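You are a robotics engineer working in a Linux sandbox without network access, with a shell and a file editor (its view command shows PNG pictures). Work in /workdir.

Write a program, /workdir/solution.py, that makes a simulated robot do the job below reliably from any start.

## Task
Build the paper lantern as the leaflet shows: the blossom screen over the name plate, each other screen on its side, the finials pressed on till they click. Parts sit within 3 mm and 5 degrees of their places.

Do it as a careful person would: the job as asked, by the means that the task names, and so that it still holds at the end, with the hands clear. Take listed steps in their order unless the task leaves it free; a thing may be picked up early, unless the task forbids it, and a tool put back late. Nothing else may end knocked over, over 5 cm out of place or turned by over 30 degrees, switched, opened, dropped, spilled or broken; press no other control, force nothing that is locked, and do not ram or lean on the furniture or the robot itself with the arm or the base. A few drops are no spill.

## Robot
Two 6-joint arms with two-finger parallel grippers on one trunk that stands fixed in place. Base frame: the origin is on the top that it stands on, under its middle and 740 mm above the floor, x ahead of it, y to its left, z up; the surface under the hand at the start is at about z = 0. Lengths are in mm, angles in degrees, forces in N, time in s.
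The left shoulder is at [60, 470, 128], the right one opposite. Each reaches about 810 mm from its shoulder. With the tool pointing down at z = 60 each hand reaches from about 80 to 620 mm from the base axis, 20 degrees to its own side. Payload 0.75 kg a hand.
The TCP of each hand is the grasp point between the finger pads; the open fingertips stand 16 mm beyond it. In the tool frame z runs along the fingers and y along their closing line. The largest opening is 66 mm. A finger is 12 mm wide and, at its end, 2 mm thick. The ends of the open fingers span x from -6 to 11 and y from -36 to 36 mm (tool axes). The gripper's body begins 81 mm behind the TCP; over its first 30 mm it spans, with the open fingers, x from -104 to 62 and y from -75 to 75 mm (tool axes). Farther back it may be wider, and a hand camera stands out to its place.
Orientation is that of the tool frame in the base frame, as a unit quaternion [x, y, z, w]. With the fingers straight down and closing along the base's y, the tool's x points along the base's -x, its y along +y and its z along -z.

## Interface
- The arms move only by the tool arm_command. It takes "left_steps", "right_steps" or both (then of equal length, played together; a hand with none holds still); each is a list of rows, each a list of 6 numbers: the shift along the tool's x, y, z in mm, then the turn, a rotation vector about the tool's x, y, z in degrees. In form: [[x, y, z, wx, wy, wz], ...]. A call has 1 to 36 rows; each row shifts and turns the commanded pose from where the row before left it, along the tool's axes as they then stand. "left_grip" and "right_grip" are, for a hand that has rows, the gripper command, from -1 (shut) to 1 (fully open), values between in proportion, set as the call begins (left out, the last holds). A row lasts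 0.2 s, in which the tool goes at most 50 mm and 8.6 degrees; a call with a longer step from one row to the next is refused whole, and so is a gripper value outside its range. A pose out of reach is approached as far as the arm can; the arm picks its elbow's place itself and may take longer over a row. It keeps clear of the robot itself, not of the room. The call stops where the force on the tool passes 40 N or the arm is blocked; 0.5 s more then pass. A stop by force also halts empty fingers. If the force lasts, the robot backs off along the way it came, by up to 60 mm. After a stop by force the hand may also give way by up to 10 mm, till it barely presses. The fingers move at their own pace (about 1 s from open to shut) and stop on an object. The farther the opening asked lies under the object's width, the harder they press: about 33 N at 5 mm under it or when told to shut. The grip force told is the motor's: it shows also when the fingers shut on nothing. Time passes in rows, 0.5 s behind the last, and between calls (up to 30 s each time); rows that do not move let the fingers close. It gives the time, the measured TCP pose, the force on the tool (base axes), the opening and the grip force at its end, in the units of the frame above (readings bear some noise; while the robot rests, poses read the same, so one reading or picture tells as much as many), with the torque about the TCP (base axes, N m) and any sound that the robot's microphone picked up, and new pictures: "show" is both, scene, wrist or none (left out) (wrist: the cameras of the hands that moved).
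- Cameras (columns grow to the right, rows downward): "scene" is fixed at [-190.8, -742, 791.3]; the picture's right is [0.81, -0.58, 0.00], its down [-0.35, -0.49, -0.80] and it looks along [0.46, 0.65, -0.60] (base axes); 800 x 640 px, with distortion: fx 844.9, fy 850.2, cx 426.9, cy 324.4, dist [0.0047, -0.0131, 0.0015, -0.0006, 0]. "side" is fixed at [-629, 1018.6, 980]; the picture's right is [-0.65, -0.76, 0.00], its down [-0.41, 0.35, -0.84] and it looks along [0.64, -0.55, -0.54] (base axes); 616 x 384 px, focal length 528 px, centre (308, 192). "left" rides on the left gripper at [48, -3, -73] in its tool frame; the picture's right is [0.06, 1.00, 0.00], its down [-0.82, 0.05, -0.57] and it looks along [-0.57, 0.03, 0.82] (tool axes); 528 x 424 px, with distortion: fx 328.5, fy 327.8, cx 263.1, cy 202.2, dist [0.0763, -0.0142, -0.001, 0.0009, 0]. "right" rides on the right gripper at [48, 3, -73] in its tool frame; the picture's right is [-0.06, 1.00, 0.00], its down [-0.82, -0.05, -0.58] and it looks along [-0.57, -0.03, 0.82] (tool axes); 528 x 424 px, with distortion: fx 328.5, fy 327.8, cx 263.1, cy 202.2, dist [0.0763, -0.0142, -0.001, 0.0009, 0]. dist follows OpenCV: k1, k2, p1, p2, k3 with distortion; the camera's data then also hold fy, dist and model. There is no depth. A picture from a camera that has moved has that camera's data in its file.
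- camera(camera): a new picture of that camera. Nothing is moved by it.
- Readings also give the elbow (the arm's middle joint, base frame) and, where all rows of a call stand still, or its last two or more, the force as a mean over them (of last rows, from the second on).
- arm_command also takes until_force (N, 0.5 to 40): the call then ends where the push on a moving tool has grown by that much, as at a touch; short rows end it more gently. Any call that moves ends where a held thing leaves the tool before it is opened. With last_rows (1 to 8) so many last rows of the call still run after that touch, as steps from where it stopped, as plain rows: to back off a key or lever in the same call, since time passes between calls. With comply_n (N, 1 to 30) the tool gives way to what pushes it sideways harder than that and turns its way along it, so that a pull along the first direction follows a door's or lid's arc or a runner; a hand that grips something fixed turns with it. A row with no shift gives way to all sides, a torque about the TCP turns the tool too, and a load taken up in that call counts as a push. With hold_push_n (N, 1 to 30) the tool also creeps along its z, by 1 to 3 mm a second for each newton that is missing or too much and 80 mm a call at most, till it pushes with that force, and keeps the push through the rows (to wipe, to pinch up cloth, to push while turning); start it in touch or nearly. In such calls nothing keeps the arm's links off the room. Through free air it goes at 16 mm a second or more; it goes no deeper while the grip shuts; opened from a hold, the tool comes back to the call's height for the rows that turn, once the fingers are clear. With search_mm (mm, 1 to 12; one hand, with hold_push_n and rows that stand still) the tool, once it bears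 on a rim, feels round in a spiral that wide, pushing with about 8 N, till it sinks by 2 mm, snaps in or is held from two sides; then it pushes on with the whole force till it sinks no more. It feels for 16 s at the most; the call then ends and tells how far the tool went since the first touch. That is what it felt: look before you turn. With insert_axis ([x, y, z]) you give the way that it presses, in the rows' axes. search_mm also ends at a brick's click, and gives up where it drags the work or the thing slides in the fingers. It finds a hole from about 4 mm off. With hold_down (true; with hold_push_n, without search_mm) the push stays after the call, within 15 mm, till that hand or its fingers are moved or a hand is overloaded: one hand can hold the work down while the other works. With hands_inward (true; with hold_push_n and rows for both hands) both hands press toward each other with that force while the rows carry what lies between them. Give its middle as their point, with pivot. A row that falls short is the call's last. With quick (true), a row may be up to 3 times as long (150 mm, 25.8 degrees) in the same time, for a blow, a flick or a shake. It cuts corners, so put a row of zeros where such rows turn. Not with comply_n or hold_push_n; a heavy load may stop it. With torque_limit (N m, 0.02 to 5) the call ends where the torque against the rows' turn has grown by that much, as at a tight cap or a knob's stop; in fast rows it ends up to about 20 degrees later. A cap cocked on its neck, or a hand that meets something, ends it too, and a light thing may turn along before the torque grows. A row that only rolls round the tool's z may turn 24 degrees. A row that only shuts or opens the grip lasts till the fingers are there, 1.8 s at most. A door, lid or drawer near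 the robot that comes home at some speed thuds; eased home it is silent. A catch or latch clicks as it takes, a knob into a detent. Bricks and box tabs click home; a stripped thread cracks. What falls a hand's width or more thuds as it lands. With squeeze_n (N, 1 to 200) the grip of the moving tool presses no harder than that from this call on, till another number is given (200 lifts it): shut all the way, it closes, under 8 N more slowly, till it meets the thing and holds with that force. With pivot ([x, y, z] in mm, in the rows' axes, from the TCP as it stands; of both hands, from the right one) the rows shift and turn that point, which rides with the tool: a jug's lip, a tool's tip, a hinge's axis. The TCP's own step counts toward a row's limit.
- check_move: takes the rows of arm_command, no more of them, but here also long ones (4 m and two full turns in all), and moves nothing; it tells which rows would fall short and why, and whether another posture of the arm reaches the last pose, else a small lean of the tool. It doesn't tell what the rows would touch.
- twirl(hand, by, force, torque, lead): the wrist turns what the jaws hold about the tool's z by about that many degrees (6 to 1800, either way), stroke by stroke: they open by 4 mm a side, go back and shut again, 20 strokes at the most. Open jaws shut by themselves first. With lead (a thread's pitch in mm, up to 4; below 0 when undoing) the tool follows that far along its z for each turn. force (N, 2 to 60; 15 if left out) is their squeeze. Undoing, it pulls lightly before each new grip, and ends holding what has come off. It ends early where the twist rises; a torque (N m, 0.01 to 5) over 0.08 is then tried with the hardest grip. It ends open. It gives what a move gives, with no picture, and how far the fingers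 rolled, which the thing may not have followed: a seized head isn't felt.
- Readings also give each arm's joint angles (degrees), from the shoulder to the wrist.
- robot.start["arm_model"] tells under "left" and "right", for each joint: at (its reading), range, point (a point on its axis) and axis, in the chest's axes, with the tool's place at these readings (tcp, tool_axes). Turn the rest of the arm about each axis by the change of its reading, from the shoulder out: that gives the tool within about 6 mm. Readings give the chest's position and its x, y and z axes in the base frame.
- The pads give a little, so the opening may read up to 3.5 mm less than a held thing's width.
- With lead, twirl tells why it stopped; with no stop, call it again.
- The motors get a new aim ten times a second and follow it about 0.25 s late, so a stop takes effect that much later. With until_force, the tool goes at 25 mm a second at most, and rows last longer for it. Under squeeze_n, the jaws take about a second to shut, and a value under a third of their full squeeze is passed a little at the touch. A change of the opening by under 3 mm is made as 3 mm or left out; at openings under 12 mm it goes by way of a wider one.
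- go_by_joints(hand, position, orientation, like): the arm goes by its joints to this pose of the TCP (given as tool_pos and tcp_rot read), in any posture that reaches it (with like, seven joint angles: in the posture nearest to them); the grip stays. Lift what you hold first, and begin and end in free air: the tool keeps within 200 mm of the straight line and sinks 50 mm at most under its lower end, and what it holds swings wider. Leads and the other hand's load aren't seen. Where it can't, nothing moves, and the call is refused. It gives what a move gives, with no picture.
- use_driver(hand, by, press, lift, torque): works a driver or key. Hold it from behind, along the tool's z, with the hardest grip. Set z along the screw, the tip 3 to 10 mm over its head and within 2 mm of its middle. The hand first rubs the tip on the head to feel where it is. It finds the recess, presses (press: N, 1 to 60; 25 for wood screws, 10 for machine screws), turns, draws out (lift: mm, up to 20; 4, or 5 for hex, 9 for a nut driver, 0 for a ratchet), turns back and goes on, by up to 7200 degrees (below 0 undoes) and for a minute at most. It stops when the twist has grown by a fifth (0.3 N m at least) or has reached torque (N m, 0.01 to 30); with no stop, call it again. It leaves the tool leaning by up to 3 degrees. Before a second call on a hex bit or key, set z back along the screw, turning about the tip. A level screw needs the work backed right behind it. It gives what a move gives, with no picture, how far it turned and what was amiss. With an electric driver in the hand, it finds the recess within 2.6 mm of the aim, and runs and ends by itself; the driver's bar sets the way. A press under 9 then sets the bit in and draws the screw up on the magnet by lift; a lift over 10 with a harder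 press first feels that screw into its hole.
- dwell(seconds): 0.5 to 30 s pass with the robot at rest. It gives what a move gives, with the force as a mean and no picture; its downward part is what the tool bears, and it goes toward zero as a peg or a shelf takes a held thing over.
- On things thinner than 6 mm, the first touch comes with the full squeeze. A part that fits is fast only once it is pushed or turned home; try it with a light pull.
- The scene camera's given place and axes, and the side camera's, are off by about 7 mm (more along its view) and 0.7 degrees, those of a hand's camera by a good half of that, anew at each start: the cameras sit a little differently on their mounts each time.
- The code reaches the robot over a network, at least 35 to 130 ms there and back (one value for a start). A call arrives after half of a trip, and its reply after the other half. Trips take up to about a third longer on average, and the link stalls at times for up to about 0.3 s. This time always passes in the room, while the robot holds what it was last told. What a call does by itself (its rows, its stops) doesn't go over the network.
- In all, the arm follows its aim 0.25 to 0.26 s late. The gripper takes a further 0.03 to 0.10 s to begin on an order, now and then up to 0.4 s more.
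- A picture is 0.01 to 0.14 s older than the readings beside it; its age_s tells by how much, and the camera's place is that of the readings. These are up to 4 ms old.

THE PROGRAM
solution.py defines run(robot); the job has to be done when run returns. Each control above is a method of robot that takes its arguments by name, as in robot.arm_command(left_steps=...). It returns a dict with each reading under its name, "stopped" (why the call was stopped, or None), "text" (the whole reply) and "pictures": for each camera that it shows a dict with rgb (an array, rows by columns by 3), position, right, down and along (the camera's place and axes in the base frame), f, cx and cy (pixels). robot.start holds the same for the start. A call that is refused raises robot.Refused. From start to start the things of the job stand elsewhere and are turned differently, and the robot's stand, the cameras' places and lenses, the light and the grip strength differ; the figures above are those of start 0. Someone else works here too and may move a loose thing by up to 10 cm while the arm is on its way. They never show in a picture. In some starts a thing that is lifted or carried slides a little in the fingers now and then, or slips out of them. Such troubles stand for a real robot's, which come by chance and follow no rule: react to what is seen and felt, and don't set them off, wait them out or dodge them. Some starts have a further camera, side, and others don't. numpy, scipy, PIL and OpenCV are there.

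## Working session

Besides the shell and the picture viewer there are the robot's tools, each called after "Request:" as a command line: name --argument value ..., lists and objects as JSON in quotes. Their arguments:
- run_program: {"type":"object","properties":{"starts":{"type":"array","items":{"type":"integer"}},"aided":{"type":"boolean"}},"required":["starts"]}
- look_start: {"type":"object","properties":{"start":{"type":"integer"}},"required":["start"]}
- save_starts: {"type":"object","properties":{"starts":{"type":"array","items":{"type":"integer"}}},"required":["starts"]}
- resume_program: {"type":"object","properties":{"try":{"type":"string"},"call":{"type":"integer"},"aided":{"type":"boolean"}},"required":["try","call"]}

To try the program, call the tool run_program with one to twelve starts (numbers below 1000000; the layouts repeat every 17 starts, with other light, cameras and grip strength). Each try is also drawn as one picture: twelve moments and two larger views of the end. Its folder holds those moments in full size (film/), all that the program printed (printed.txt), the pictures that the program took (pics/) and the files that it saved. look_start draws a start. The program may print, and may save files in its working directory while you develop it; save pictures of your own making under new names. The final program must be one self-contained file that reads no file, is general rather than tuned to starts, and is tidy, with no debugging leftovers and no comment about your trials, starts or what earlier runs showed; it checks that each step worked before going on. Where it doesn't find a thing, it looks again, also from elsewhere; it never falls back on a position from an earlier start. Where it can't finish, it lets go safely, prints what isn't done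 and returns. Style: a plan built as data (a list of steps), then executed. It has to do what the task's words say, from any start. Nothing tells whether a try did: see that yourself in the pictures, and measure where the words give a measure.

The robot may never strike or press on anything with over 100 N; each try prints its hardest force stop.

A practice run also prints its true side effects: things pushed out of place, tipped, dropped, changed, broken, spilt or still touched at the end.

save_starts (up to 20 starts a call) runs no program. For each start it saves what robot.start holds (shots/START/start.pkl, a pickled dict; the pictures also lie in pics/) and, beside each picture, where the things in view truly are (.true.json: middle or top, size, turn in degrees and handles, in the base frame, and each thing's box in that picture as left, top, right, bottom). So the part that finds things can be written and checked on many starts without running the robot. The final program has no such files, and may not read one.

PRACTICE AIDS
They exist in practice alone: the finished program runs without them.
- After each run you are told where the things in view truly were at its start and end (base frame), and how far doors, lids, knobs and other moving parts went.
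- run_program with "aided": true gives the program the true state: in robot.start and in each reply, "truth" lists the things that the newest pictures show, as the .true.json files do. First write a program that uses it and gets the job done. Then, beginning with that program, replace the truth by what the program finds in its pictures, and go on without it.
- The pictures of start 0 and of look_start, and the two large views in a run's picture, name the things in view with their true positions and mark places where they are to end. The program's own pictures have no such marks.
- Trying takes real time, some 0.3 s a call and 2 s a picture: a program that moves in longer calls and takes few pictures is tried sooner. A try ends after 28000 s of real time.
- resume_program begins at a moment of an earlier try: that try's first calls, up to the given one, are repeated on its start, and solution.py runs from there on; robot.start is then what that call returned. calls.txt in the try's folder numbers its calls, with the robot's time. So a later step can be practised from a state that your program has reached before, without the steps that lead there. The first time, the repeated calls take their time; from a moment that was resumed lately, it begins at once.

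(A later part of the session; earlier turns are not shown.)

```bash
cd /workdir && cat src/g_build.py | head -420
```

```text
# ---------------------------------------------------------------- taking and putting

def finial_grasp(yaw, tilt, depth):
    """A grasp of the dome, whose middle lies depth beyond the grasp point."""
    return hand_pose((0, 0, FINIAL_BALL), yaw, tilt) @ shift(-1.5, 0, -depth)


# grasps, lying: hand poses in the part's axes, for when it stands and when it lies
# width, opening: finger gaps; symmetry: the turn after which the part is alike
# lift: how far it is drawn straight out; stages: heights over its seat at which it meets something, highest first
Handling = namedtuple("Handling", "grasps lying width opening symmetry lift stages")
HANDLING = {
    "post": Handling(
        [hand_pose((0, 0, 108), yaw, tilt) for yaw in range(0, 360, 90) for tilt in (0, 8, -8, 16, -16, 24, -24)],
        [], 20, 36, 360, 25, [TENON]),
    "crown": Handling(
        [turn(Z, side) @ hand_pose((0, CROWN_BAR, 18), yaw, tilt)
         for side in range(0, 360, 90) for yaw in (0, 180) for tilt in (0, 12)],
        [], 28.7, 44, 90, 25, [POST_TOP - POST_BODY]),
    "finial": Handling(
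        [finial_grasp(yaw, tilt, 7) for yaw in range(0, 360, 20) for tilt in (0, 10, -10, 20, -20, 30)],
        [finial_grasp(0, 55, 9.5), finial_grasp(0, 90, 8), finial_grasp(180, -90, 8)],
        22.8, 38, 20, 25, [POST_TOP - POST_BODY - CROWN_TOP]),
    **dict.fromkeys(SCREENS, Handling(
        [turn(Z, yaw) @ hand_pose((-along, 0, SCREEN_HEIGHT - 2), 0, tilt)
         for yaw in (0, 180) for along in (18, 28) for tilt in (10, 18, 26, 34, 42)],
        [], 6, 26, 180, 30, [POST_TOP - TENON, POST_BODY - TENON])),
}
LAMP_HOLDER = Handling([hand_pose((0, 0, BASE_TOP + 19.5), yaw) for yaw in range(0, 360, 30)],
                       [], 47.6, OPEN, 360, 70, [0])
# the fingertips on a finial's dome, on either side of its spike
PRESSING = Handling([hand_pose((0, 0, 42), yaw) @ shift(-2.4) for yaw in range(0, 360, 30)], [], 12, 12, 30, 45, [0])
BETWEEN_ARMS = np.array([360.0, 15.0])                  # where both hands reach the table with ease
MOST_PUSH = 30.0                                        # N, on a finial

# host: what the part is put on, or None for the table; seat: the part's pose there
Move = namedtuple("Move", "cost arm part grasp host seat", defaults=[None] * 5)


def is_lying(part):
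    return lean(part.pose) > 45


def on(host, seat):
    return seat if host is None else host.pose @ seat


class Builder(Bench):
    """The steps of the job."""

    def __init__(self, robot):
        super().__init__(robot)
        self.mounted, self.brought, self.move, self.origin, self.base_goal = {}, set(), None, None, None

    def loose(self, name):
        return [part for part in self.named(name) if part not in self.mounted]

    # ---- choosing a move

    def awkwardness(self, arm, hand, rise, opening, part, strictness):
        """What speaks against bringing the hand down to this pose, true to it over the last rise."""
        strain = max(arm.strain(hand), arm.strain(up(hand, rise)))
        if strain > 18:
            return np.inf
        points = np.vstack([apply(up(hand, height), arm.body(opening)) for height in range(0, 121, 15)])
        room = min(self.room(points, part), cdist(points[:, :2], [arm.shoulder[:2]]).min() - FOOT_RADIUS,
                   self.room(arm.bulk(arm.nearest(hand, READY))[0], part) - LINK_RADIUS + 10)
        swing, _, bend, _, pitch, roll = arm.nearest(up(hand, rise), READY)
        cramp = (2 * max(0, swing - 73) + max(0, pitch - 105)) / 20
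        crowding = 6 * max(0, 6 - room) if room > -2 else np.inf
        return strictness * (strain + cramp) + crowding + max(0, 55 - bend) / 3 + abs(roll) / 30

    def better_move(self, best, arm, part, host, seats, detour=0):
        """The easiest way for arm to bring part to one of the seats, unless the best move so far is easier."""
        handling, costs = HANDLING[part.name], {}

        def putting(hand):
            key = (np.round(hand, 2) + 0.0).tobytes()
            if key not in costs:
                rise = handling.stages[-1] + 14
                costs[key] = self.awkwardness(arm, hand, rise, handling.opening, part, 12)
            return costs[key]

        for grasp in sorted(handling.lying if is_lying(part) else handling.grasps, key=lambda grasp: -lean(grasp)):
            cost = detour + (180 - lean(part.pose @ grasp)) / 3 + self.whim()
            if cost < best.cost:
                cost += self.awkwardness(arm, part.pose @ grasp, handling.lift, handling.opening, part, 2)
            if cost < best.cost:
                seat = min(seats, key=lambda seat: putting(on(host, seat) @ grasp))
                cost += putting(on(host, seat) @ grasp)
                if cost < best.cost:
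                    best = Move(cost, arm, part, grasp, host, seat)
        return best

    def base_cost(self, place, seats, limit):
        """How awkward the screens would be to put in with the base at place; limit at the most."""
        now, self.base.local, cost = self.base.local, place, 0.0
        for colour, seat in seats.items():
            (screen,) = self.named(colour)
            cost += self.better_move(Move(limit - cost), self.left, screen, self.base, [seat, seat @ turn(Z, 180)]).cost
        self.base.local = now
        return cost

    def handy_base_place(self, seats):
        """Where to slide the base, by 4 cm at the most, if a screen's seat is hard to reach."""
        start = best = self.base.pose
        least = self.base_cost(start, seats, 1000)
        rim = self.base.shape.edges[::4, :3] * [1, 1, 0] + 30 * Z
        for distance, direction in itertools.product((25, 40), range(0, 360, 15)) if least > 110 else []:
            place = pose(apply(turn(Z, direction), distance * X)) @ start
            if self.room(apply(place, rim), self.base) > 21:
                cost = self.base_cost(place, seats, least)
                if cost < least - 3:
                    best, least = place, cost
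        return best

    def free_spot(self, part):
        """The place on the table, clear of low things and well clear of high ones, that both hands reach best."""
        spots = (BETWEEN_ARMS + offset for offset in itertools.product(range(-120, 101, 10), range(-90, 91, 10)))
        spots = sorted(spots, key=lambda spot: 3 * self.whim() + max(
            length(spot - arm.shoulder[:2]) for arm in self.arms))
        return shift(*max(spots, key=lambda spot: min(0, self.room(np.array([[*spot, 45]]), part) - 46,
                                                      self.room(np.array([[*spot, 150]]), part) - 90)))

    def next_move(self, name, host, seat):
        """Straight to the seat if that is easy; else a finial is stood between the arms, or laid there more handily."""
        parts = [part for part in self.loose(name) if part.known]
        parts = [part for part in parts if part.parent is host] or parts
        turns = [turn(Z, degrees) for degrees in range(0, 360, HANDLING[name].symmetry)]
        best = Move(np.inf)
        for part in parts:
            if name != "finial" or part in self.brought or part.parent is host:
                best = self.better_move(best, self.left, part, host, [seat @ T for T in turns])
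        if best.arm is None and name == "finial":
            for (rest, detour), part, arm in itertools.product(zip(RESTS[name], (0, 80)), parts, self.arms[::-1]):
                if is_lying(part) or rest is UPRIGHT:
                    seats = [spot @ T @ rest for spot in [self.free_spot(part)] for T in turns]
                    best = self.better_move(best, arm, part, None, seats, detour)
        if best.arm is None:
            raise Trouble(f"sees no way to take the {name}")
        return best

    # ---- taking

    def holds(self, arm, handling):
        return handling.width - 3.8 < arm.gap < handling.width + 2.5

    def confirm(self, part, planned):
        """Make sure that the last look showed part where and as the move was planned."""
        if part.known and part.parent is None and part.name == "finial" and self.seen[part].share < 0.7:
            self.recheck(part)
        unclear = part.known and self.seen[part].share < 0.4
        if unclear and part.parent:
            self.allow_for(part.parent, 25)
        elif unclear:
            self.lose(part)
        if unclear or not part.known or length(step_between(planned, part.pose)) > 15:
            raise Trouble(f"the {part.name} is not where it was")

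    def close_on(self, arm, part, grasp, handling):
        """Come down on a part, guided by the hand's camera, and shut the fingers."""
        planned = part.pose
        self.go(arm, up(part.pose @ grasp, 75), handling.opening)
        self.look(arm)
        if self.seen[part].expected > 12 or not part.known:
            self.confirm(part, planned)
        arm.ease(up(part.pose @ grasp, 38), 12)
        self.look(arm)
        self.confirm(part, planned)
        for tolerance in (3, 4, 5):
            for height in (20, 8, 0):
                arm.ease(up(part.pose @ grasp, height), 4 + height / 4, free=height > 0)
            if length(apply(part.pose @ grasp, (0, 0, 0)) - arm.hand.place) < tolerance:
                break
        arm.set_gap(0)
        if not self.holds(arm, handling):
            arm.set_gap(handling.opening)
            raise Trouble(f"the fingers missed the {part.name}")

    def take(self, move):
        _, arm, part, grasp, _, _ = move
        handling = HANDLING[part.name]
        self.close_on(arm, part, grasp, handling)
        self.move, self.origin, arm.load = move, (part.parent, part.local), part
        self.votes = {thing: votes for thing, votes in self.votes.items() if thing not in (part, move.host)}
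        offset = step_between(arm.hand.pose, part.pose @ grasp) * [1, 0, 1, 0, 1, 0]
        self.world.hang(part, arm.hand, step_pose(offset) @ inverse(grasp))
        self.world.loosen(part, (1, 0.6, 1, 1.5, 1.5, 1.2), grasp)
        arm.ease(up(arm.hand.pose, handling.lift), 6, free=False)
        self.look(arm)

    # ---- putting

    def hand_over(self, arm, host, seat, height):
        """The hand's pose with its load that high over the seat."""
        if not self.holds(arm, HANDLING[arm.load.name]):
            raise Trouble(f"the {arm.load.name} has slipped out")
        if host and not host.known:
            raise Trouble(f"the {host.name} is not where it was")
        return up(on(host, seat) @ inverse(arm.load.local), height)

    def overhang(self, arm, host, seat):
        """How high over its seat the load is left if the fingertips are to stay over the level of its foot."""
        foot = apply(on(host, seat), arm.load.shape.corners)[:, 2].min()
        return foot + 1 - apply(self.hand_over(arm, host, seat, 0), arm.body(arm.gap))[:, 2].min()

    def let_go(self, arm, host, local, spread):
        part = arm.load
        arm.set_gap(HANDLING[part.name].opening)
        self.world.hang(part, host, local)
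        self.world.slide(part, spread)
        arm.load = self.move = None
        arm.ease(up(arm.hand.pose, 55), 10, free=False)

    def put_down(self, arm, host, seat):
        self.go(arm, self.hand_over(arm, host, seat, 38))
        self.look(arm)
        end = max(-1, self.overhang(arm, host, seat))
        for height in (27, 15, 7, 2.5, 0):
            arm.ease(self.hand_over(arm, host, seat, end + height), free=height > 0)
        self.let_go(arm, host, seat, 1.5 * FLAT)
        self.look(arm)

    def insert(self, arm, host, seat):
        """Lower what arm holds into its seat, watched by both hands' cameras."""
        part, watcher = arm.load, arm.partner
        stages = HANDLING[part.name].stages

        def bring(height, **options):
            arm.ease(self.hand_over(arm, host, seat, height), **options)

        def miss():
            return step_between(on(host, seat), part.pose)

        self.go(arm, self.hand_over(arm, host, seat, stages[0] + 30))
        self.watch(watcher, up(on(host, seat), stages[-1])[:3, 3], FROM_THE_SIDE,
                   on(host, seat)[:3, 0] if part.name in SCREENS else None, stages[0] + 30)
        self.allow_for(part, 6)
        self.look(arm, watcher)
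        for stage in stages:
            for tolerance in (1.1, 1.3, 1.6):       # the joints follow best on a steady way down
                bring(stage + 17)
                for height in (10, 4):
                    bring(stage + height)
                    self.look(arm, watcher)
                if length(miss()[:2]) < tolerance:
                    break
        rest = 2 if part.name == "finial" else 0
        end = max(rest, self.overhang(arm, host, seat))
        entry = max(stages[-1] - 8, end)
        for number, height in enumerate(np.linspace(entry, end, int((entry - end + 15) / 16) + 1)):
            bring(height, free=False)
            if miss()[2] > height + 3:
                bring(height - 5, free=False)
            if miss()[2] > height + 4.5 or length(miss()[:2]) > 6:
                raise Trouble(f"the {part.name} does not go in")
            if number % 3 == 0 and height > 4:
                self.look(arm, watcher)
        self.let_go(arm, host, up(seat, rest), 1.5 * SEATED)
        for neighbour in self.mounted:
            self.allow_for(neighbour, 6)
        self.look(arm, watcher)

    def push(self, arm, part, seat):
        """Set the fingertips on a finial and push harder and harder, up to its click or the most that is safe."""
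        touch = min(PRESSING.grasps, key=lambda touch: self.whim() + self.awkwardness(
            arm, on(self.crown, seat) @ touch, PRESSING.lift, PRESSING.opening, part, 12))
        self.go(arm, up(on(self.crown, seat) @ touch, PRESSING.lift), PRESSING.opening)
        for height in (26, 15, 8):
            self.look(arm, arm.partner)
            arm.ease(up(on(self.crown, seat) @ touch, height))
        if not self.sits(part, self.crown, seat):
            raise Trouble("the finial is not on its pin")
        start = arm.aim
        for depth in np.arange(10, 70, 2.5):
            arm.follow([arm.nearest(up(arm.tool(start), -depth), start)], 2.6)
            if "snap" in arm.heard or arm.force[2] > MOST_PUSH:
                break
        arm.follow([start], 10, gap=PRESSING.opening + 4)
        arm.ease(up(arm.hand.pose, 30), 10)

    def sits(self, part, host, seat):
        """Whether the last look bears out that part is in that seat."""
        miss = step_between(on(host, seat), part.pose)
        return (part.known and self.seen[part].evidence > -0.15 * self.seen[part].expected - 5
                and length(miss[:2]) < 3 and abs(miss[2]) < 4 and length(miss[3:5]) < 5)

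    def accept(self, name, host, seat):
        """Count the part that was last put on host as mounted, if it sits well."""
        for part in (part for part in self.loose(name) if part.parent is host):
            if self.sits(part, host, seat):
                self.mounted[part] = host, seat
                return True
            self.allow_for(part, 60)
        return False

    # ---- the steps

    def survey(self):
        """Find the large things and see how the base and the posts are turned."""
        large = self.named("screen rack", "post rack", "crown")
        self.find_base()
        self.search(large, LOOKOUTS)
        for thing in large:
            if not thing.known:
                raise Trouble(f"cannot find the {thing.name}")
        self.orient(self.named("post"))

    def find_base(self):
        self.search([self.base], LOOKOUTS)
        if not self.base.known:
            raise Trouble("cannot find the base")
        self.orient([self.base])

    def slide_base(self, seats):
        """Slide the base a little by its lamp holder, if the left hand cannot reach all its sides."""
        arm, base = self.left, self.base
        goal = self.handy_base_place(seats) if self.base_goal is None else self.base_goal
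        if length(goal[:3, 3] - base.place) < 10:
            return
        grasp = min(LAMP_HOLDER.grasps, key=lambda grasp: self.whim() + sum(
            self.awkwardness(arm, T @ grasp, 70, OPEN, base, 2) for T in (base.pose, goal)))
        self.close_on(arm, base, grasp, LAMP_HOLDER)
        self.base_goal = goal
        start = arm.hand.place
        try:
            arm.drag(goal[:3, 3] - base.place)
        finally:
            self.world.hang(base, None, pose((arm.hand.place - start) * [1, 1, 0]) @ base.pose, 4 * FLAT)
            arm.set_gap(OPEN)
        arm.ease(up(arm.hand.pose, 75), 10, free=False)
        self.look(arm)
        self.find_base()
        if length(goal[:3, 3] - base.place) > 10:
            raise Trouble("the base has not followed the hand")

    def look_over(self, name):
        """Check where the loose parts of a kind are now, and search for those that are missing."""
        parts = self.loose(name)
        places = [part.middle for part in parts if part.known]
        if places:
            self.look_at(np.mean(places, 0), FROM_ABOVE)
        for part in parts:
            spots = sorted([part.place[:2], *LOOKOUTS], key=lambda spot: length(spot - part.place[:2]))
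            self.search([part], spots, (0,) if any(other.known for other in parts) else (0, 60, -60))

    def mount(self, name, host_name, seat):
        """Bring a part of that name to its seat, by way of the table if need be."""
        (host,) = self.named(host_name)
        if self.setbacks and self.move is None:
            self.look_over(name)
            if self.accept(name, host, seat):
                return
        for _ in range(4):
            if self.move is None:
                self.take(self.next_move(name, host, seat))
            _, arm, part, _, _, goal = self.move
            if self.move.host is host:
                self.insert(arm, host, goal)
                self.world.spin(part, inverse(goal) @ seat)
                break
            self.put_down(arm, None, goal)
            self.brought.add(part)
        if not self.accept(name, host, seat):
            raise Trouble(f"the {name} is not in its seat")

    def press_home(self, seat):
        """Press a finial that rests on its pin till it clicks."""
        arm = self.left
        (part,) = [part for part, (_, place) in self.mounted.items() if place is seat]
        if not self.setbacks:
            arm.heard = ""
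        if "snap" not in arm.heard:
            self.push(arm, part, seat)
        if "snap" not in arm.heard:
            raise Trouble("the finial has not clicked")
        self.world.hang(part, self.crown, seat, 0.6 * SEATED)

    def inspect(self):
        """Look at the lantern from both sides."""
        for arm in self.arms:
            self.watch(arm, self.base.place + 120 * Z, Stance(0, 30, 310))
        for part, (host, seat) in self.mounted.items():
            self.world.hang(part, host, seat, SEATED)
        self.look(*self.arms)
        for part, (host, seat) in self.mounted.items():
            if not self.sits(part, host, seat):
                raise Trouble(f"a {part.name} is not in its place")

    def recover(self):
        """After a setback: note what has left the fingers and lift the hands out of the work."""
        self.setbacks += 1
        for arm in self.arms:
            arm.set_gap(None)
            if arm.load and not self.holds(arm, HANDLING[arm.load.name]):
                arm.set_gap(HANDLING[arm.load.name].opening)
                self.lose(arm.load)
                arm.load = self.move = None
            if self.room(apply(arm.hand.pose, arm.outline())) < 25:
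                arm.ease(up(arm.hand.pose, 30), 8, free=False)
        if not self.base.known:
            self.find_base()

    def stand_back(self):
        """Put back what is still held and draw both arms away."""
        for arm in self.arms:
            if arm.load:
                self.put_down(arm, *self.origin)
            self.park(arm)
```

```bash
cd /workdir && cat src/h_plan.py src/e_find.py src/d_arm.py
```

```text
# ---------------------------------------------------------------- the plan

Step = namedtuple("Step", "title action arguments")
POST_FOOT = BASE_TOP - TENON
ATTEMPTS = 7


def post_step(corner):
    """The grooves of a post face along the two sides that meet at its corner."""
    seat = shift(*CORNERS[corner], POST_FOOT) @ turn(Z, 180 + 90 * corner)
    return Step(f"set a post at corner {corner + 1}", Builder.mount, ("post", "base", seat))


def screen_seat(side):
    """Sides are named as seen from the name plate."""
    quarter = ("right", "back", "left", "front").index(side)
    return turn(Z, 90 * quarter) @ shift(CORNERS[0][0], 0, BASE_TOP) @ turn(Z, 90)


def finial_steps(corner):
    seat = shift(*CORNERS[corner], CROWN_TOP)
    return [Step("look over the finials", Builder.look_over, ("finial",)),
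            Step(f"set a finial on pin {corner + 1}", Builder.mount, ("finial", "crown", seat)),
            Step(f"press home the finial on pin {corner + 1}", Builder.press_home, (seat,))]


# by the colour of the top rail: snowflake, leaf, blossom and bamboo, in the leaflet's order
SCREEN_SEATS = {"blue": screen_seat("left"), "red": screen_seat("back"),
                "pink": screen_seat("front"), "green": screen_seat("right")}
PLAN = [
    Step("find the parts", Builder.survey, ()),
    Step("bring the base within reach", Builder.slide_base, (SCREEN_SEATS,)),
    *(post_step(corner) for corner in (0, 3, 1, 2)),
    *(Step(f"slide in the {colour} screen", Builder.mount, (colour, "base", seat))
      for colour, seat in SCREEN_SEATS.items()),
    Step("lay on the crown", Builder.mount, ("crown", "base", shift(z=POST_FOOT + POST_BODY))),
    *(step for corner in (2, 3, 0, 1) for step in finial_steps(corner)),
    Step("check the lantern", Builder.inspect, ()),
]


def carry_out(builder, step, setbacks):
    """Try a step till it has worked; tells whether it has."""
    builder.setbacks = 0
    for attempt in range(ATTEMPTS):
        try:
            if attempt:
                builder.recover()
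            step.action(builder, *step.arguments)
            return True
        except setbacks as trouble:
            print(f"{step.title}: {trouble}")
    return False


def run(robot):
    builder, setbacks = Builder(robot), (Trouble, robot.Refused, ValueError)
    left_to_do = list(itertools.dropwhile(lambda step: carry_out(builder, step, setbacks), PLAN))
    last = Step("draw the hands clear", Builder.stand_back, ())
    left_to_do += [] if carry_out(builder, last, setbacks) else [last]
    print("Not done: " + "; ".join(step.title for step in left_to_do) if left_to_do else "The lantern is built.")


# ---------------------------------------------------------------- finding things by their colours

TABLE, HIDDEN = MATERIALS.index("table"), MATERIALS.index("black")
WORKSPACE = np.array([(-40, -480), (600, 480)])         # corners of the part of the table that is searched
SIGHT = 520.0                                           # things farther off are too small to be told for sure
RAILS = [MATERIALS.index(colour) for colour in SCREENS]

AGREEMENT = np.where(np.eye(len(MATERIALS)), 1, -0.4)   # of the material seen (row) with the one expected (column)
AGREEMENT[np.ix_(RAILS, RAILS)] = 1                     # the screens may stand in any order
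AGREEMENT[MATERIALS.index("walnut"), MATERIALS.index("pine")] = 0.3     # pine in the shade
AGREEMENT[TABLE], AGREEMENT[HIDDEN] = -1, 0


def materials_in(view):
    """The material that each pixel looks like; the robot's black parts count as HIDDEN."""
    tones = tone(view.rgb)
    plain = (np.abs(tones[..., 1:]).max(2) < 0.2) & (tones[..., 0] > np.median(tones[..., 0]) - 0.3)
    tones -= np.median(tones[plain] if plain.any() else tones[0], 0)
    return np.square((tones[..., None, :] - TONES) * np.float32([0.2, 1, 1])).sum(3).argmin(2)


def unexplained(world, view):
    """The materials in a picture, HIDDEN where a known thing accounts for them."""
    labels = materials_in(view)
    covers = np.zeros((len(MATERIALS), *labels.shape), np.uint8)
    for _, node in world.shown():
        for solid in node.shape.solids:
            flat, depth = view.flatten(apply(node.pose, solid.corners))
            if depth.min() > 10:
                outline = cv2.convexHull(np.round(view.pixels(flat)).astype(np.int32))
                cv2.fillConvexPoly(covers[solid.material], outline, 1)
                cv2.polylines(covers[solid.material], [outline], True, 1, 5)
    covers[TABLE] = 0
    return np.where(np.take_along_axis(covers, labels[None], 0)[0], HIDDEN, labels)


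def template(world, thing, dice, count=200):
    """Points just inside the edges of a thing and of what stands on it, in its axes, and their materials."""
    points, materials = [], []
    for node in world.nodes:
        if thing in node.line():
            rows = node.shape.edges
            points.append(apply(inverse(thing.pose) @ node.pose, rows[:, :3] - 0.6 * (rows[:, 6:9] + rows[:, 9:12])))
            materials.append(rows[:, 14].astype(int))
    chosen = dice.integers(sum(map(len, points)), size=count)
    return np.vstack(points)[chosen], np.concatenate(materials)[chosen]


def labels_at(view, labels, points):
    """The material seen in the direction of each point."""
    flat, depth = view.flatten(points)
    pixels = view.pixels(flat)
    u, v = np.moveaxis(np.clip(np.round(pixels), 0, view.size - 1).astype(int), -1, 0)
    return np.where(view.inside(pixels, 0) & (depth > 10), labels[v, u], HIDDEN)


def ground(world, places):
    """The height of the table, or of the base or rack that covers it, at these places."""
    heights = np.zeros(len(places))
    for _, node in world.shown():
        if node.name in ("base", "post rack", "screen rack"):
            corner = node.shape.corners.max(0)[:2]
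            covered = (np.abs((places - node.place[:2]) @ node.pose[:2, :2]) < corner).all(1)
            heights[covered] = node.shape.solids[0].corners[:, 2].max()
    return heights


def best_match(world, view, labels, points, materials, dice):
    """How well (up to 1) a template, resting as given, suits the picture's colours at best, and its pose then."""
    def placed(guesses):
        x, y, yaw = guesses.T[:, :, None]
        cos, sin = np.cos(yaw), np.sin(yaw)
        return np.stack([x + cos * points[:, 0] - sin * points[:, 1], y + sin * points[:, 0] + cos * points[:, 1],
                         ground(world, guesses[:, :2])[:, None] + points[:, 2]], -1)

    main = np.bincount(materials).argmax()
    pixels = np.argwhere(labels == main)[:, ::-1]
    rays, eye = view.rays(pixels), view.camera.place
    spots = eye[:2] + rays[:, :2] * eye[2] / np.maximum(-rays[:, 2:], 1e-3)
    near = np.hypot(np.linalg.norm(spots - eye[:2], axis=1), eye[2]) < SIGHT
    rays = rays[near & ((spots > WORKSPACE[0]) & (spots < WORKSPACE[1])).all(1)]
    if len(rays) < 30:
        return -1.0, None
    rays, anchors = dice.choice(rays, 3000), dice.choice(points[materials == main], 3000)
    yaw = dice.uniform(0, 2 * np.pi, 3000)
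    drop = eye[2] - anchors[:, 2] - dice.choice([0, 0, BASE_TOP], 3000)
    lever = (anchors[:, 0] + 1j * anchors[:, 1]) * np.exp(1j * yaw)
    guesses = np.c_[eye[:2] - rays[:, :2] * (drop / rays[:, 2])[:, None] - np.c_[lever.real, lever.imag], yaw]
    size = np.linalg.norm(points[:, :2], axis=1).max()
    for share in (0.15, 0.1, 0.06, 0.04, 0.02, 0.0):
        scores = AGREEMENT[labels_at(view, labels, placed(guesses)), materials].mean(1)
        best = guesses[np.argsort(-scores)[:40]]
        guesses = np.vstack([best, np.repeat(best, 15, 0) + dice.normal(0, share, (600, 3)) * [size, size, 1.3]])
    place = np.r_[best[0, :2], ground(world, best[:1, :2])]
    return scores.max() * (length(place - eye) < SIGHT), pose(place) @ turn(Z, np.degrees(best[0, 2]))


def quarter_votes(world, view, thing):
    """How much the picture speaks for thing's marks being where they would be after 0 to 3 quarter turns."""
    marks = MARKS[thing.name]
    lines = [[np.linspace(mark.start, mark.end, 8) + side * mark.aside for side in (-1, 0, 1)] for mark in marks]
    points = np.array([apply(thing.pose @ turn(Z, 90 * quarter), lines) for quarter in range(4)])
    flat, depth = view.flatten(points.reshape(-1, 3))
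    pixels = view.pixels(flat)
    clear = view.inside(pixels) & (depth > 10) & (cast(world, view.camera, flat).depth > depth - 1.5)
    pixels, clear = pixels.reshape(4, len(marks), 3, 8, 2), clear.reshape(4, len(marks), 3, 8).all(2)
    clear &= np.linalg.norm(pixels[:, :, 0] - pixels[:, :, 2], axis=-1) > 8
    votes = np.zeros(4)
    for quarter, k in np.argwhere(clear.sum(2) > 3):
        left, middle, right = tone(np.maximum(view.read(pixels[quarter, k]), 0))[:, clear[quarter, k]] @ marks[k].tone
        votes[quarter] += np.clip(np.median(middle - np.maximum(left, right)), 0, 0.6) - 0.15
    return votes


# ---------------------------------------------------------------- an arm

JOINT_ERROR = (1.5, 1.2, 1.2, 3.0, 1.8, 3.5)        # how far a joint may truly be from its reading
HAND_SLACK = np.array([0.7, 0.7, 0.7, 0.3, 0.3, 0.3])  # what changes with posture, about the wrist
MOUNT_ERROR = (3.0, 3.0, 3.5, 0.45, 0.45, 0.45)
MOST_SWING, LEAST_BEND = 75.5, 28.0                 # the waist clears the body, the elbow stays bent
READY = np.array([45.0, 0, 90, 0, 90, 0])
FIXED = np.zeros(6)
OPEN, WRIST, LINK_RADIUS, FOOT_RADIUS = 66.0, 200.0, 55.0, 95.0
HOUSING = np.array([*itertools.product(np.linspace(-110, 70, 10), np.linspace(-83, 83, 9), (-78, -110, -140)),
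                    *itertools.product((38, 58), (-12, 0, 12), [-66])])     # the gripper's body, with a margin
MOST_ROWS = 36


class Trouble(Exception):
    """A step did not go as meant."""


def lens_pose(picture):
    return square_up(picture["position"], picture["right"], picture["down"], picture["along"])


class Arm:
    """One arm, its true pose kept in the world's tree, and its ways of moving."""

    def __init__(self, robot, world, side):
        self.robot, self.world, self.side = robot, world, side
        start = robot.start
        model = start["arm_model"][side]
        self.used = [k for k, axis in enumerate(model["axis"]) if any(axis)]
        self.limits = np.array(model["range"], float)[self.used].T + [[3], [-3]]
        self.limits[1, 0], self.limits[0, 2] = MOST_SWING, LEAST_BEND
        chest = square_up(start["chest position"], *start["chest axes"])
        self.shoulder = apply(chest, model["point"][1])
        self.links, self.joints, before = [], [], np.eye(4)
        for k, error in zip(self.used, JOINT_ERROR):
            z = unit(model["axis"][k])
            x = unit(np.cross(z, np.eye(3)[np.abs(z).argmin()]))
            frame = chest @ square_up(model["point"][k], x, np.cross(z, x), z)
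            self.links.append(inverse(before) @ frame @ turn(Z, -model["at"][k]))
            parent = self.joints[-1] if self.joints else None
            self.joints.append(world.add("joint", parent, self.links[-1], (0, 0, 0, 0, 0, error)))
            before = frame
        self.links.append(inverse(before) @ chest @ square_up(model["tcp"], *model["tool_axes"]))
        self.hand = world.add("hand", self.joints[-1], self.links[-1], FIXED)
        self.slacken(1)
        self.fingers = [world.add("finger", self.hand, np.eye(4), FIXED, finger_shape(s)) for s in (1, -1)]
        self.angles, self.bias, self.heard = np.zeros(6), np.zeros(6), ""
        self.load = self.partner = None
        self.aim = np.array(model["at"])[self.used]
        mount = inverse(self.tool(self.aim, true=False)) @ lens_pose(start["pictures"][side])
        self.camera = world.add("camera", self.hand, mount, MOUNT_ERROR)
        self.note(start)
        world.tie(self.hand, None, self.hand.place, np.eye(3), 6)
        self.reach = length(self.frames([0, 0, LEAST_BEND, 0, 0, 0])[4][:3, 3] - self.shoulder)
        self.aim = self.nearest(pose(self.hand.place, FINGERS_DOWN), true=False)

    # ---- kinematics

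    def frames(self, angles, true=True):
        """The joints' frames and the tool's: where they truly are, or where they are read to be."""
        T, frames = np.eye(4), []
        for link, joint, angle, now in zip(self.links, self.joints, angles, self.angles):
            T = T @ (joint.local @ turn(Z, angle - now) if true else link @ turn(Z, angle))
            frames.append(T)
        return frames + [T @ (self.hand.local if true else self.links[-1])]

    def tool(self, angles, true=True):
        return self.frames(angles, true)[-1]

    @property
    def tip(self):
        """The point that counts: the foot of what the hand holds, else the grasp point."""
        return pose(self.load.local[:3, 3]) if self.load else np.eye(4)

    def nearest(self, target, seed=None, true=True):
        """The joint angles that put the tip where target would, the tool leaning as little as the limits ask."""
        tip = self.tip if true else np.eye(4)
        angles = np.array(self.angles if seed is None else seed, float)
        low, high = self.limits[:, :5] if true else np.full((2, 5), np.inf) * [[-1], [1]]
        weight, stride, last = np.array([1, 1, 1, 0.2, 0.2, 0.2]), 20.0, np.zeros(5)
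        for _ in range(60):
            *joints, T = self.frames(angles, true)
            T = T @ tip
            axes, points = np.array([F[:3, 2] for F in joints]), np.array([F[:3, 3] for F in joints])
            J = np.hstack([np.radians(np.cross(axes, T[:3, 3] - points)) @ T[:3, :3], axes @ T[:3, :3]]).T
            room = np.c_[np.clip([low - angles[:5], high - angles[:5]], -stride, stride), [-360, 360]]
            room[1] = np.maximum(room[1], room[0] + 1e-6)
            change = lsq_linear(weight[:, None] * J, weight * step_between(T, target @ tip), room, method="bvls").x
            angles = np.r_[angles[:5] + change[:5], wrap(angles[5] + change[5])]
            if length(change) < 0.02:
                break
            stride, last = stride * (0.6 if change[:5] @ last < 0 else 1), change[:5]
        return np.clip(angles, *self.limits) if true else angles

    def strain(self, target):
        """By how many degrees the tool has to lean away from target to get to its place."""
        if length(apply(target, -WRIST * Z) - self.shoulder) > self.reach + 50:
            return np.inf
        miss = step_between(self.tool(self.nearest(target, READY)) @ self.tip, target @ self.tip)
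        return length(miss[3:]) if length(miss[:3]) < 2 else np.inf

    def within_reach(self, target, seed=None):
        angles = self.nearest(target, seed)
        if length(((self.tool(angles) - target) @ self.tip)[:3, 3]) > 2:
            raise Trouble(f"the {self.side} arm cannot reach {np.round(target[:3, 3])}")
        return angles

    def bearing(self, place):
        return np.degrees(np.arctan2(*(place - self.shoulder)[1::-1]))

    # ---- readings

    def note(self, reply):
        def value(name):
            return reply[f"{self.side}_{name}"]

        reading = pose(value("tool_pos"), Rotation.from_quat(value("tcp_rot")).as_matrix())
        angles = self.nearest(reading, np.array(value("joint angles"))[self.used], true=False)
        change, self.angles = angles - self.angles, angles
        for joint, degrees in zip(self.joints, change):
            joint.local = joint.local @ turn(Z, degrees)
        keep = 0.99 * np.exp(-length(change) / 25)
        self.world.fade(self.hand, self.links[-1], keep)
        self.slacken(np.sqrt(1 - keep ** 2))
        self.gap, self.force = value("finger_gap"), np.array(value("ft_force"))
        self.heard += str(reply.get("heard") or "")
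        for finger, side in zip(self.fingers, (1, -1)):
            finger.local = shift(y=side * self.gap / 2)

    def slacken(self, scale):
        self.world.loosen(self.hand, scale * HAND_SLACK, shift(z=-WRIST))

    def view(self):
        reply = self.robot.camera(camera=self.side)
        self.heard += str(reply.get("heard") or "")
        return View(reply["pictures"][self.side], self.camera)

    def body(self, gap):
        """Points that outline the hand, in the tool's axes."""
        finger = np.array([(x * (5 + 0.28 * back) + 2.4 - 0.08 * back, gap / 2 + y * (1.7 + 0.45 * back), 16 - back)
                           for x in (-1, 0, 1) for y in (0.2, 1) for back in range(0, 57, 8)])
        return np.vstack([finger, finger * [1, -1, 1], HOUSING])

    def outline(self):
        held = [apply(self.load.local, self.load.shape.edges[::7, :3])] if self.load else []
        return np.vstack([self.body(self.gap), *held])

    def bulk(self, angles):
        """Points along the middles of the links, and points that outline the hand and its load."""
        *joints, T = self.frames(angles)
        spine = [F[:3, 3] for F in (joints[1], joints[2], joints[4])] + [apply(T, (0, 0, -120))]
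        return np.vstack([np.linspace(a, b, 8) for a, b in zip(spine, spine[1:])]), apply(T, self.outline())

    def balls(self, angles):
        """Middles and radii of balls that cover the arm."""
        links, hand = self.bulk(angles)
        return np.vstack([links, hand]), np.r_[np.full(len(links), LINK_RADIUS), np.full(len(hand), 5)]

    # ---- moves

    def droop(self, angles):
        """By how much each joint rests short of its aim: what weight does, and what friction adds either way."""
        T = self.tool(angles)
        reach = length((T[:3, 3] - WRIST * T[:3, 2] - self.shoulder)[:2])
        weight = np.array([0, 0.46 - 0.0029 * reach, 0.38, 0, -0.87, 0])
        return weight, np.array([0.13, 0.0014 * reach, 0.3, 0.12, 0.18, 0.12])

    def forget_aim(self):
        self.aim, self.bias = self.angles + self.droop(self.angles)[0], np.zeros(6)

    def play(self, aims, gap=None, **options):
        """Send one row for each set of joint aims; raises Trouble if the arm is stopped or falls short."""
        if gap is not None:
            options[f"{self.side}_grip"] = float(np.clip(2 * gap / OPEN - 1, -1, 1))
        for first in range(0, len(aims), MOST_ROWS):
            chunk = aims[first:first + MOST_ROWS]
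            poses = [self.tool(angles, true=False) for angles in (self.aim, *chunk)]
            options[f"{self.side}_steps"] = [step_between(A, B).tolist() for A, B in zip(poses, poses[1:])]
            reply = self.robot.arm_command(**options)
            self.note(reply)
            self.partner.note(reply)
            self.aim = chunk[-1]
            if reply["stopped"] or f"{self.side} hand out of reach" in reply["text"]:
                self.forget_aim()
                raise Trouble(f"the {self.side} arm did not get through: {reply['stopped'] or 'out of reach'}")

    def rows_to(self, start, end, pace):
        """Joint aims from start to end, no more than pace mm a row."""
        count = 1
        while True:
            aims = np.linspace(start, end, count + 1)
            poses = [self.tool(angles, true=False) for angles in aims]
            steps = np.array([step_between(A, B) for A, B in zip(poses, poses[1:])]).reshape(-1, 2, 3)
            excess = (np.linalg.norm(steps, axis=2) / [pace, 7.5]).max()
            if excess <= 1:
                return list(aims[1:])
            count = int(np.ceil(count * excess))

    def line(self, start, target, spacing=30):
        """Joint angles along the straight way from the pose at start to target."""
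        T = self.tool(start)
        step = step_between(T, target)
        count = int(max(length(step[:3]) / spacing, length(step[3:]) / 7)) + 1
        way = [start]
        for k in range(1, count + 1):
            way.append(self.within_reach(T @ step_pose(step * k / count), way[-1]))
        return way[1:]

    def follow(self, way, pace, **options):
        aims = [self.aim]
        for angles in way:
            aims += self.rows_to(aims[-1], np.clip(angles, *(self.limits + [[-1.2], [1.2]])), pace)
        self.play(aims[1:] + aims[-1:], **options)

    def route(self, target, height):
        """Three runs of joint angles: up till the hand and its load are above height, across, down to target."""
        points = self.outline()

        def raised(T):
            return up(T, max(0, height - apply(T, points)[:, 2].min()))

        end = self.within_reach(target, READY)
        *rise, top = self.line(self.angles, raised(self.hand.pose))
        *fall, over = self.line(end, raised(self.tool(end)))
        count = int((np.abs(over - top) / [5, 5, 5, 12, 12, 15]).max()) + 2
        across = [self.nearest(raised(self.tool(angles)), angles) for angles in np.linspace(top, over, count)]
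        return rise, across, [*fall[::-1], end]

    def travel(self, way, gap=None):
        self.follow([angles + self.droop(angles)[0] for angles in way], 35, gap=gap)
        weight, friction = self.droop(self.angles)
        self.bias = np.zeros(6)
        if np.any(np.abs(self.aim - self.angles - weight) > friction + 1.5):
            self.forget_aim()

    def ease(self, target, pace=4, free=True, **options):
        """Go straight and slowly to target, leading each joint by its friction; in free air, learn its bias."""
        way = self.line(self.angles, target, 10)
        weight, friction = self.droop(way[-1])
        start = before = self.angles
        lead = np.clip(self.aim - start - weight - self.bias, -friction, friction)
        aims = []
        for angles in way:
            lead = np.clip(lead + (angles - before) / 0.1 * friction, -friction, friction)
            aims.append(angles + weight + self.bias + lead)
            before = angles
        self.follow(aims, pace, **options)
        if free:
            lag = self.aim - self.angles - weight
            slid = (self.angles - start) * np.sign(lead) > 0.15
            seen = np.where(slid, lag - lead, np.clip(self.bias, lag - friction, lag + friction))
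            self.bias = np.clip(self.bias + 0.6 * (seen - self.bias), -2, 2)

    def drag(self, way):
        """Shift the hand along way against friction, aiming ahead of it by what it lags; then take the pull off."""
        goal, aim = self.hand.place + way, self.tool(self.aim)
        for _ in range(5):
            rest = (goal - self.hand.place) * [1, 1, 0]
            if length(rest) > 3:
                aim = pose(rest * min(1, 25 / length(rest))) @ aim
                self.follow(self.line(self.aim, aim, 10), 3)
        self.ease(self.hand.pose, free=False)

    def set_gap(self, gap, **options):
        self.play([self.aim] * 6, gap, **options)
```

```bash
cd /workdir && cat src/a_geom.py src/b_parts.py
```

```text
import itertools
from collections import namedtuple

import cv2
import numpy as np
from scipy.optimize import lsq_linear
from scipy.spatial import ConvexHull
from scipy.spatial.distance import cdist
from scipy.spatial.transform import Rotation

# ---------------------------------------------------------------- poses (4 x 4, mm)

X, Y, Z = np.eye(3)
FINGERS_DOWN = np.diag([-1.0, 1.0, -1.0])


def pose(place=(0, 0, 0), axes=None):
    T = np.eye(4)
    T[:3, 3] = place
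    if axes is not None:
        T[:3, :3] = axes
    return T


def shift(x=0.0, y=0.0, z=0.0):
    return pose((x, y, z))


def turn(axis, degrees):
    return pose(axes=cv2.Rodrigues(np.radians(degrees) * np.asarray(axis, float))[0])


def square_up(place, x, y, z):
    """A pose from axes that are only nearly at right angles."""
    return pose(place, Rotation.from_matrix(np.transpose([x, y, z])).as_matrix())


def inverse(T):
    return pose(-T[:3, :3].T @ T[:3, 3], T[:3, :3].T)


def apply(T, points):
    return np.asarray(points, float) @ T[:3, :3].T + T[:3, 3]


def step_pose(step):
    """The pose made by a shift (mm) and a rotation vector (degrees)."""
    return pose(step[:3], cv2.Rodrigues(np.radians(np.asarray(step[3:], float)))[0])


def step_between(A, B):
    """The step, in A's axes, that leads from A to B."""
    D = inverse(A) @ B
    return np.r_[D[:3, 3], np.degrees(Rotation.from_matrix(D[:3, :3]).as_rotvec())]


def up(T, height):
    return shift(z=height) @ T


def heading(T):
    return np.degrees(np.arctan2(T[1, 0], T[0, 0]))


def lean(T):
    return np.degrees(np.arccos(np.clip(T[2, 2], -1, 1)))


def wrap(degrees, period=360):
    return (degrees + period / 2) % period - period / 2


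def length(v):
    return float(np.linalg.norm(v))


def unit(v):
    return np.asarray(v, float) / length(v)


# ---------------------------------------------------------------- shapes

def tone(rgb):
    """Log brightness and two log colour ratios: their steps do not depend on light or colour cast."""
    r, g, b = np.moveaxis(np.log(np.asarray(rgb, np.float32) + 6), -1, 0)
    return np.stack([(r + g + b) / 3, r - g, b - g], -1)


TONE_AGAINST_TABLE = {
    "table": (0, 0, 0), "black": (-1.0, 0.07, -0.05), "white": (0.45, 0.09, -0.11),
    "walnut": (-0.45, 0.44, -0.38), "pine": (0.17, 0.23, -0.40), "gold": (-0.15, 0.32, -0.95),
    "pink": (0.1, 0.68, 0.2), "green": (-0.45, -0.5, -0.62), "red": (-0.6, 1.1, -0.32), "blue": (-0.3, -0.33, 0.43),
}
MATERIALS = list(TONE_AGAINST_TABLE)
TONES = np.array(list(TONE_AGAINST_TABLE.values()), np.float32)


class Solid:
    """A convex piece of one material."""

    def __init__(self, points, material, traced=True):
        self.hull = ConvexHull(np.asarray(points, float))
        self.corners = self.hull.points[self.hull.vertices]
        self.planes = np.unique(np.round(self.hull.equations, 5) + 0.0, axis=0)
        self.material = MATERIALS.index(material)
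        self.traced = traced

    def distance(self, points):
        """How far points lie outside, at the least; below zero inside."""
        return (points @ self.planes[:, :3].T + self.planes[:, 3]).max(1)

    def edge_samples(self, spacing):
        """Rows of point, tangent, the two faces' normals, length stood for, a rank for thinning and material."""
        hull = self.hull
        for face, others in enumerate(hull.neighbors):
            for k, other in enumerate(others):
                n1, n2 = hull.equations[face, :3], hull.equations[other, :3]
                if other < face or n1 @ n2 > 0.9999:
                    continue
                a, b = hull.points[np.delete(hull.simplices[face], k)]
                size = length(b - a)
                count = int(size / spacing + 0.77) or 1
                for i in range(count):
                    point, rank = a + (b - a) * (i + 0.5) / count, (0.618034 * (i + face)) % 1
                    yield np.r_[point, (b - a) / size, n1, n2, size / count, rank, self.material]


class Shape:
    """A union of solids, with points along the edges that a camera can see."""

    def __init__(self, solids):
        self.solids = solids
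        kept = []
        for solid in (s for s in solids if s.traced):
            rows = np.array(list(solid.edge_samples(1.5)))
            points, across = rows[:, :3], 0.1 * (rows[:, 6:9] - rows[:, 9:12])
            for other in solids:
                if other is not solid and other.material == solid.material:
                    rows[np.minimum(other.distance(points + across), other.distance(points - across)) < 0, 12] = 0
            kept.append(rows[rows[:, 12] > 0])
        self.edges = np.vstack(kept) if kept else np.zeros((0, 15))
        self.corners = np.vstack([s.corners for s in solids])
        self.middle = (self.corners.min(0) + self.corners.max(0)) / 2


def box(xs, ys, zs, material, traced=True):
    return Solid(list(itertools.product(xs, ys, zs)), material, traced)


def about(middle, size):
    return middle - size / 2, middle + size / 2


def slab(xs, ys, zs, holes, material):
    """A box with upright rectangular holes (x range, y range), as a list of boxes."""
    cuts = sorted({*xs, *(x for hole in holes for x in hole[0])})
    boxes = []
    for x0, x1 in zip(cuts, cuts[1:]):
        gaps = sorted(y for hx, hy in holes if hx[0] < (x0 + x1) / 2 < hx[1] for y in hy)
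        stops = [ys[0], *gaps, ys[1]]
        boxes += [box((x0, x1), (y0, y1), zs, material) for y0, y1 in zip(stops[::2], stops[1::2]) if y1 > y0]
    return boxes


def turned(profile, material, traced=True, sides=20):
    """A convex solid of revolution about z from (radius, height) pairs."""
    angles = np.arange(sides) * 2 * np.pi / sides
    return Solid([(r * np.cos(a), r * np.sin(a), z) for r, z in profile for a in angles], material, traced)


# ---------------------------------------------------------------- the kit; each part's origin is under its middle

CORNERS = [(62, 62), (-62, 62), (-62, -62), (62, -62)]
BASE_TOP, TENON, POST_BODY, POST_TOP = 33.3, 15.0, 126.0, 149.0
SCREEN_WIDTH, SCREEN_HEIGHT, SCREEN_FRAME, SCREEN_RAIL = 113.0, 107.8, 12.0, 22.0
CROWN_TOP, CROWN_BAR, FINIAL_BALL = 12.0, 64.6, 16.2
RACK_HOLES = [shift(x, y, 6) for x in (-30, 30) for y in (-27.5, 27.5)]
RACK_SLOTS = [shift(x, 0, 5) @ turn(Z, 90) for x in (-75, -25, 25, 75)]


def ball(radius, height, latitudes):
    return [(radius * np.cos(a), height + radius * np.sin(a)) for a in np.radians(latitudes)]


def square_holes(middles, size):
    return [(about(x, size), about(y, size)) for x, y in middles]


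def screen_shape(colour):
    outer, thick, top = SCREEN_WIDTH / 2, about(0, 6), SCREEN_HEIGHT
    inner, under = outer - SCREEN_FRAME, top - SCREEN_FRAME
    return Shape([
        box((-outer, outer), thick, (under, top), colour),
        box((-outer, -inner), thick, (SCREEN_RAIL, under), "pine"),
        box((inner, outer), thick, (SCREEN_RAIL, under), "pine"),
        Solid([*itertools.product((2 - outer, outer - 2), (-1, 1), [0]),
               *itertools.product((-outer, outer), thick, (2, SCREEN_RAIL))], "pine"),
        box((-inner, inner), about(0, 1), (SCREEN_RAIL, under), "white", traced=False),
    ])


def finger_shape(side):
    """A finger's wedge, from the inner face of its pad; only the crisp edges near its tip are traced."""
    tip = itertools.product((-2.6, 7.4), (0, 1.7 * side), [16])
    root = itertools.product((-22.7, 18.7), (5.7 * side, 26.7 * side), [-40])
    shape = Shape([Solid([*tip, *root], "black")])
    normals = shape.edges[:, 6:12].reshape(-1, 2, 3)
    rounded = ((normals @ X).max(1) > 0.8) & ((normals @ Y * -side).max(1) > 0.8)
    shape.edges = shape.edges[(shape.edges[:, 2] > -25) & ~rounded]
    return shape


GROOVE = (5, 10), about(0, 6.8)
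SCREENS = ("blue", "red", "pink", "green")
SHAPES = {
    "base": Shape([
        *slab((-88, 88), (-88, 88), (0, BASE_TOP), square_holes(CORNERS, 12.5), "walnut"),
        box((-30, 30), (-85.4, -73.2), (BASE_TOP - 1, BASE_TOP + 0.3), "gold"),
        turned([(23.8, BASE_TOP), (23.8, BASE_TOP + 10.9)], "gold"),
        turned([(10, BASE_TOP), (10, BASE_TOP + 30), (18, BASE_TOP + 45)], "white", traced=False),
        turned(ball(19, 89, range(-40, 90, 25)), "white", traced=False),
    ]),
    "post": Shape([
        *slab((-10, 10), (-10, 10), (TENON, POST_BODY), [GROOVE, GROOVE[::-1]], "walnut"),
        Solid([*itertools.product((-4, 4), (-4, 4), [0]), *itertools.product((-6, 6), (-6, 6), (3, TENON))], "pine"),
        turned([(4, POST_BODY), (4, POST_TOP - 3), (2, POST_TOP)], "pine"),
    ]),
    "post rack": Shape([box((-52, 52), (-55, 55), (0, 21.5), "pine")]),
    "screen rack": Shape(slab((-90, 90), (-68, 68), (0, 25),
                              [(about(slot[0, 3], 8.3), about(0, 116.3)) for slot in RACK_SLOTS], "pine")),
    "crown": Shape(slab((-79, 79), (-79, 79), (0, CROWN_TOP),
                        square_holes(CORNERS, 9.8) + square_holes([(0, 0)], 100.4), "walnut")),
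    "finial": Shape([
        turned([(11, 0), (11, 9), (9.4, 11)], "gold"),
        turned(ball(11.4, FINIAL_BALL, (-36, -14, 6, 28, 52)) + [(2, 28.5)], "gold"),
        turned([(2, 28), (0.8, 32)], "gold", sides=8),
    ]),
    "trunk": Shape([turned([(45, 0), (45, 45), (25, 110)], "table", traced=False)]),
    **{colour: screen_shape(colour) for colour in SCREENS},
}

SHINY = ("finial",)                     # these mirror what is around them, so fewer of their edges show

UPRIGHT = np.eye(4)
RESTS = {                               # how each thing can lie on a level top
    "base": [UPRIGHT], "screen rack": [UPRIGHT], "post rack": [UPRIGHT], "crown": [shift(z=10)],
    "finial": [UPRIGHT, shift(-14, 0, 11.3) @ turn(Y, 90)],
    "post": [shift(-70, 0, 10) @ turn(Y, 90)],
    **dict.fromkeys(SCREENS, [shift(0, 54, 3) @ turn(X, 90)]),
}

# What shows how a thing is turned: lines whose tone differs, in a given way, from that on either side of them.
Mark = namedtuple("Mark", "start end aside tone")
MARKS = {
    "base": [Mark((x, -79, BASE_TOP), (2.5 * x, -79, BASE_TOP), 12 * Y, (0.45, -0.2, -0.85)) for x in (-10, 10)],
    "post": [Mark(start, end, 6.7 * aside, -X) for out, aside in ((X, Y), (Y, X)) for start, end in (
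        (6.5 * out + POST_BODY * Z, 8.5 * out + POST_BODY * Z), (10 * out + 50 * Z, 10 * out + 120 * Z))],
}
```

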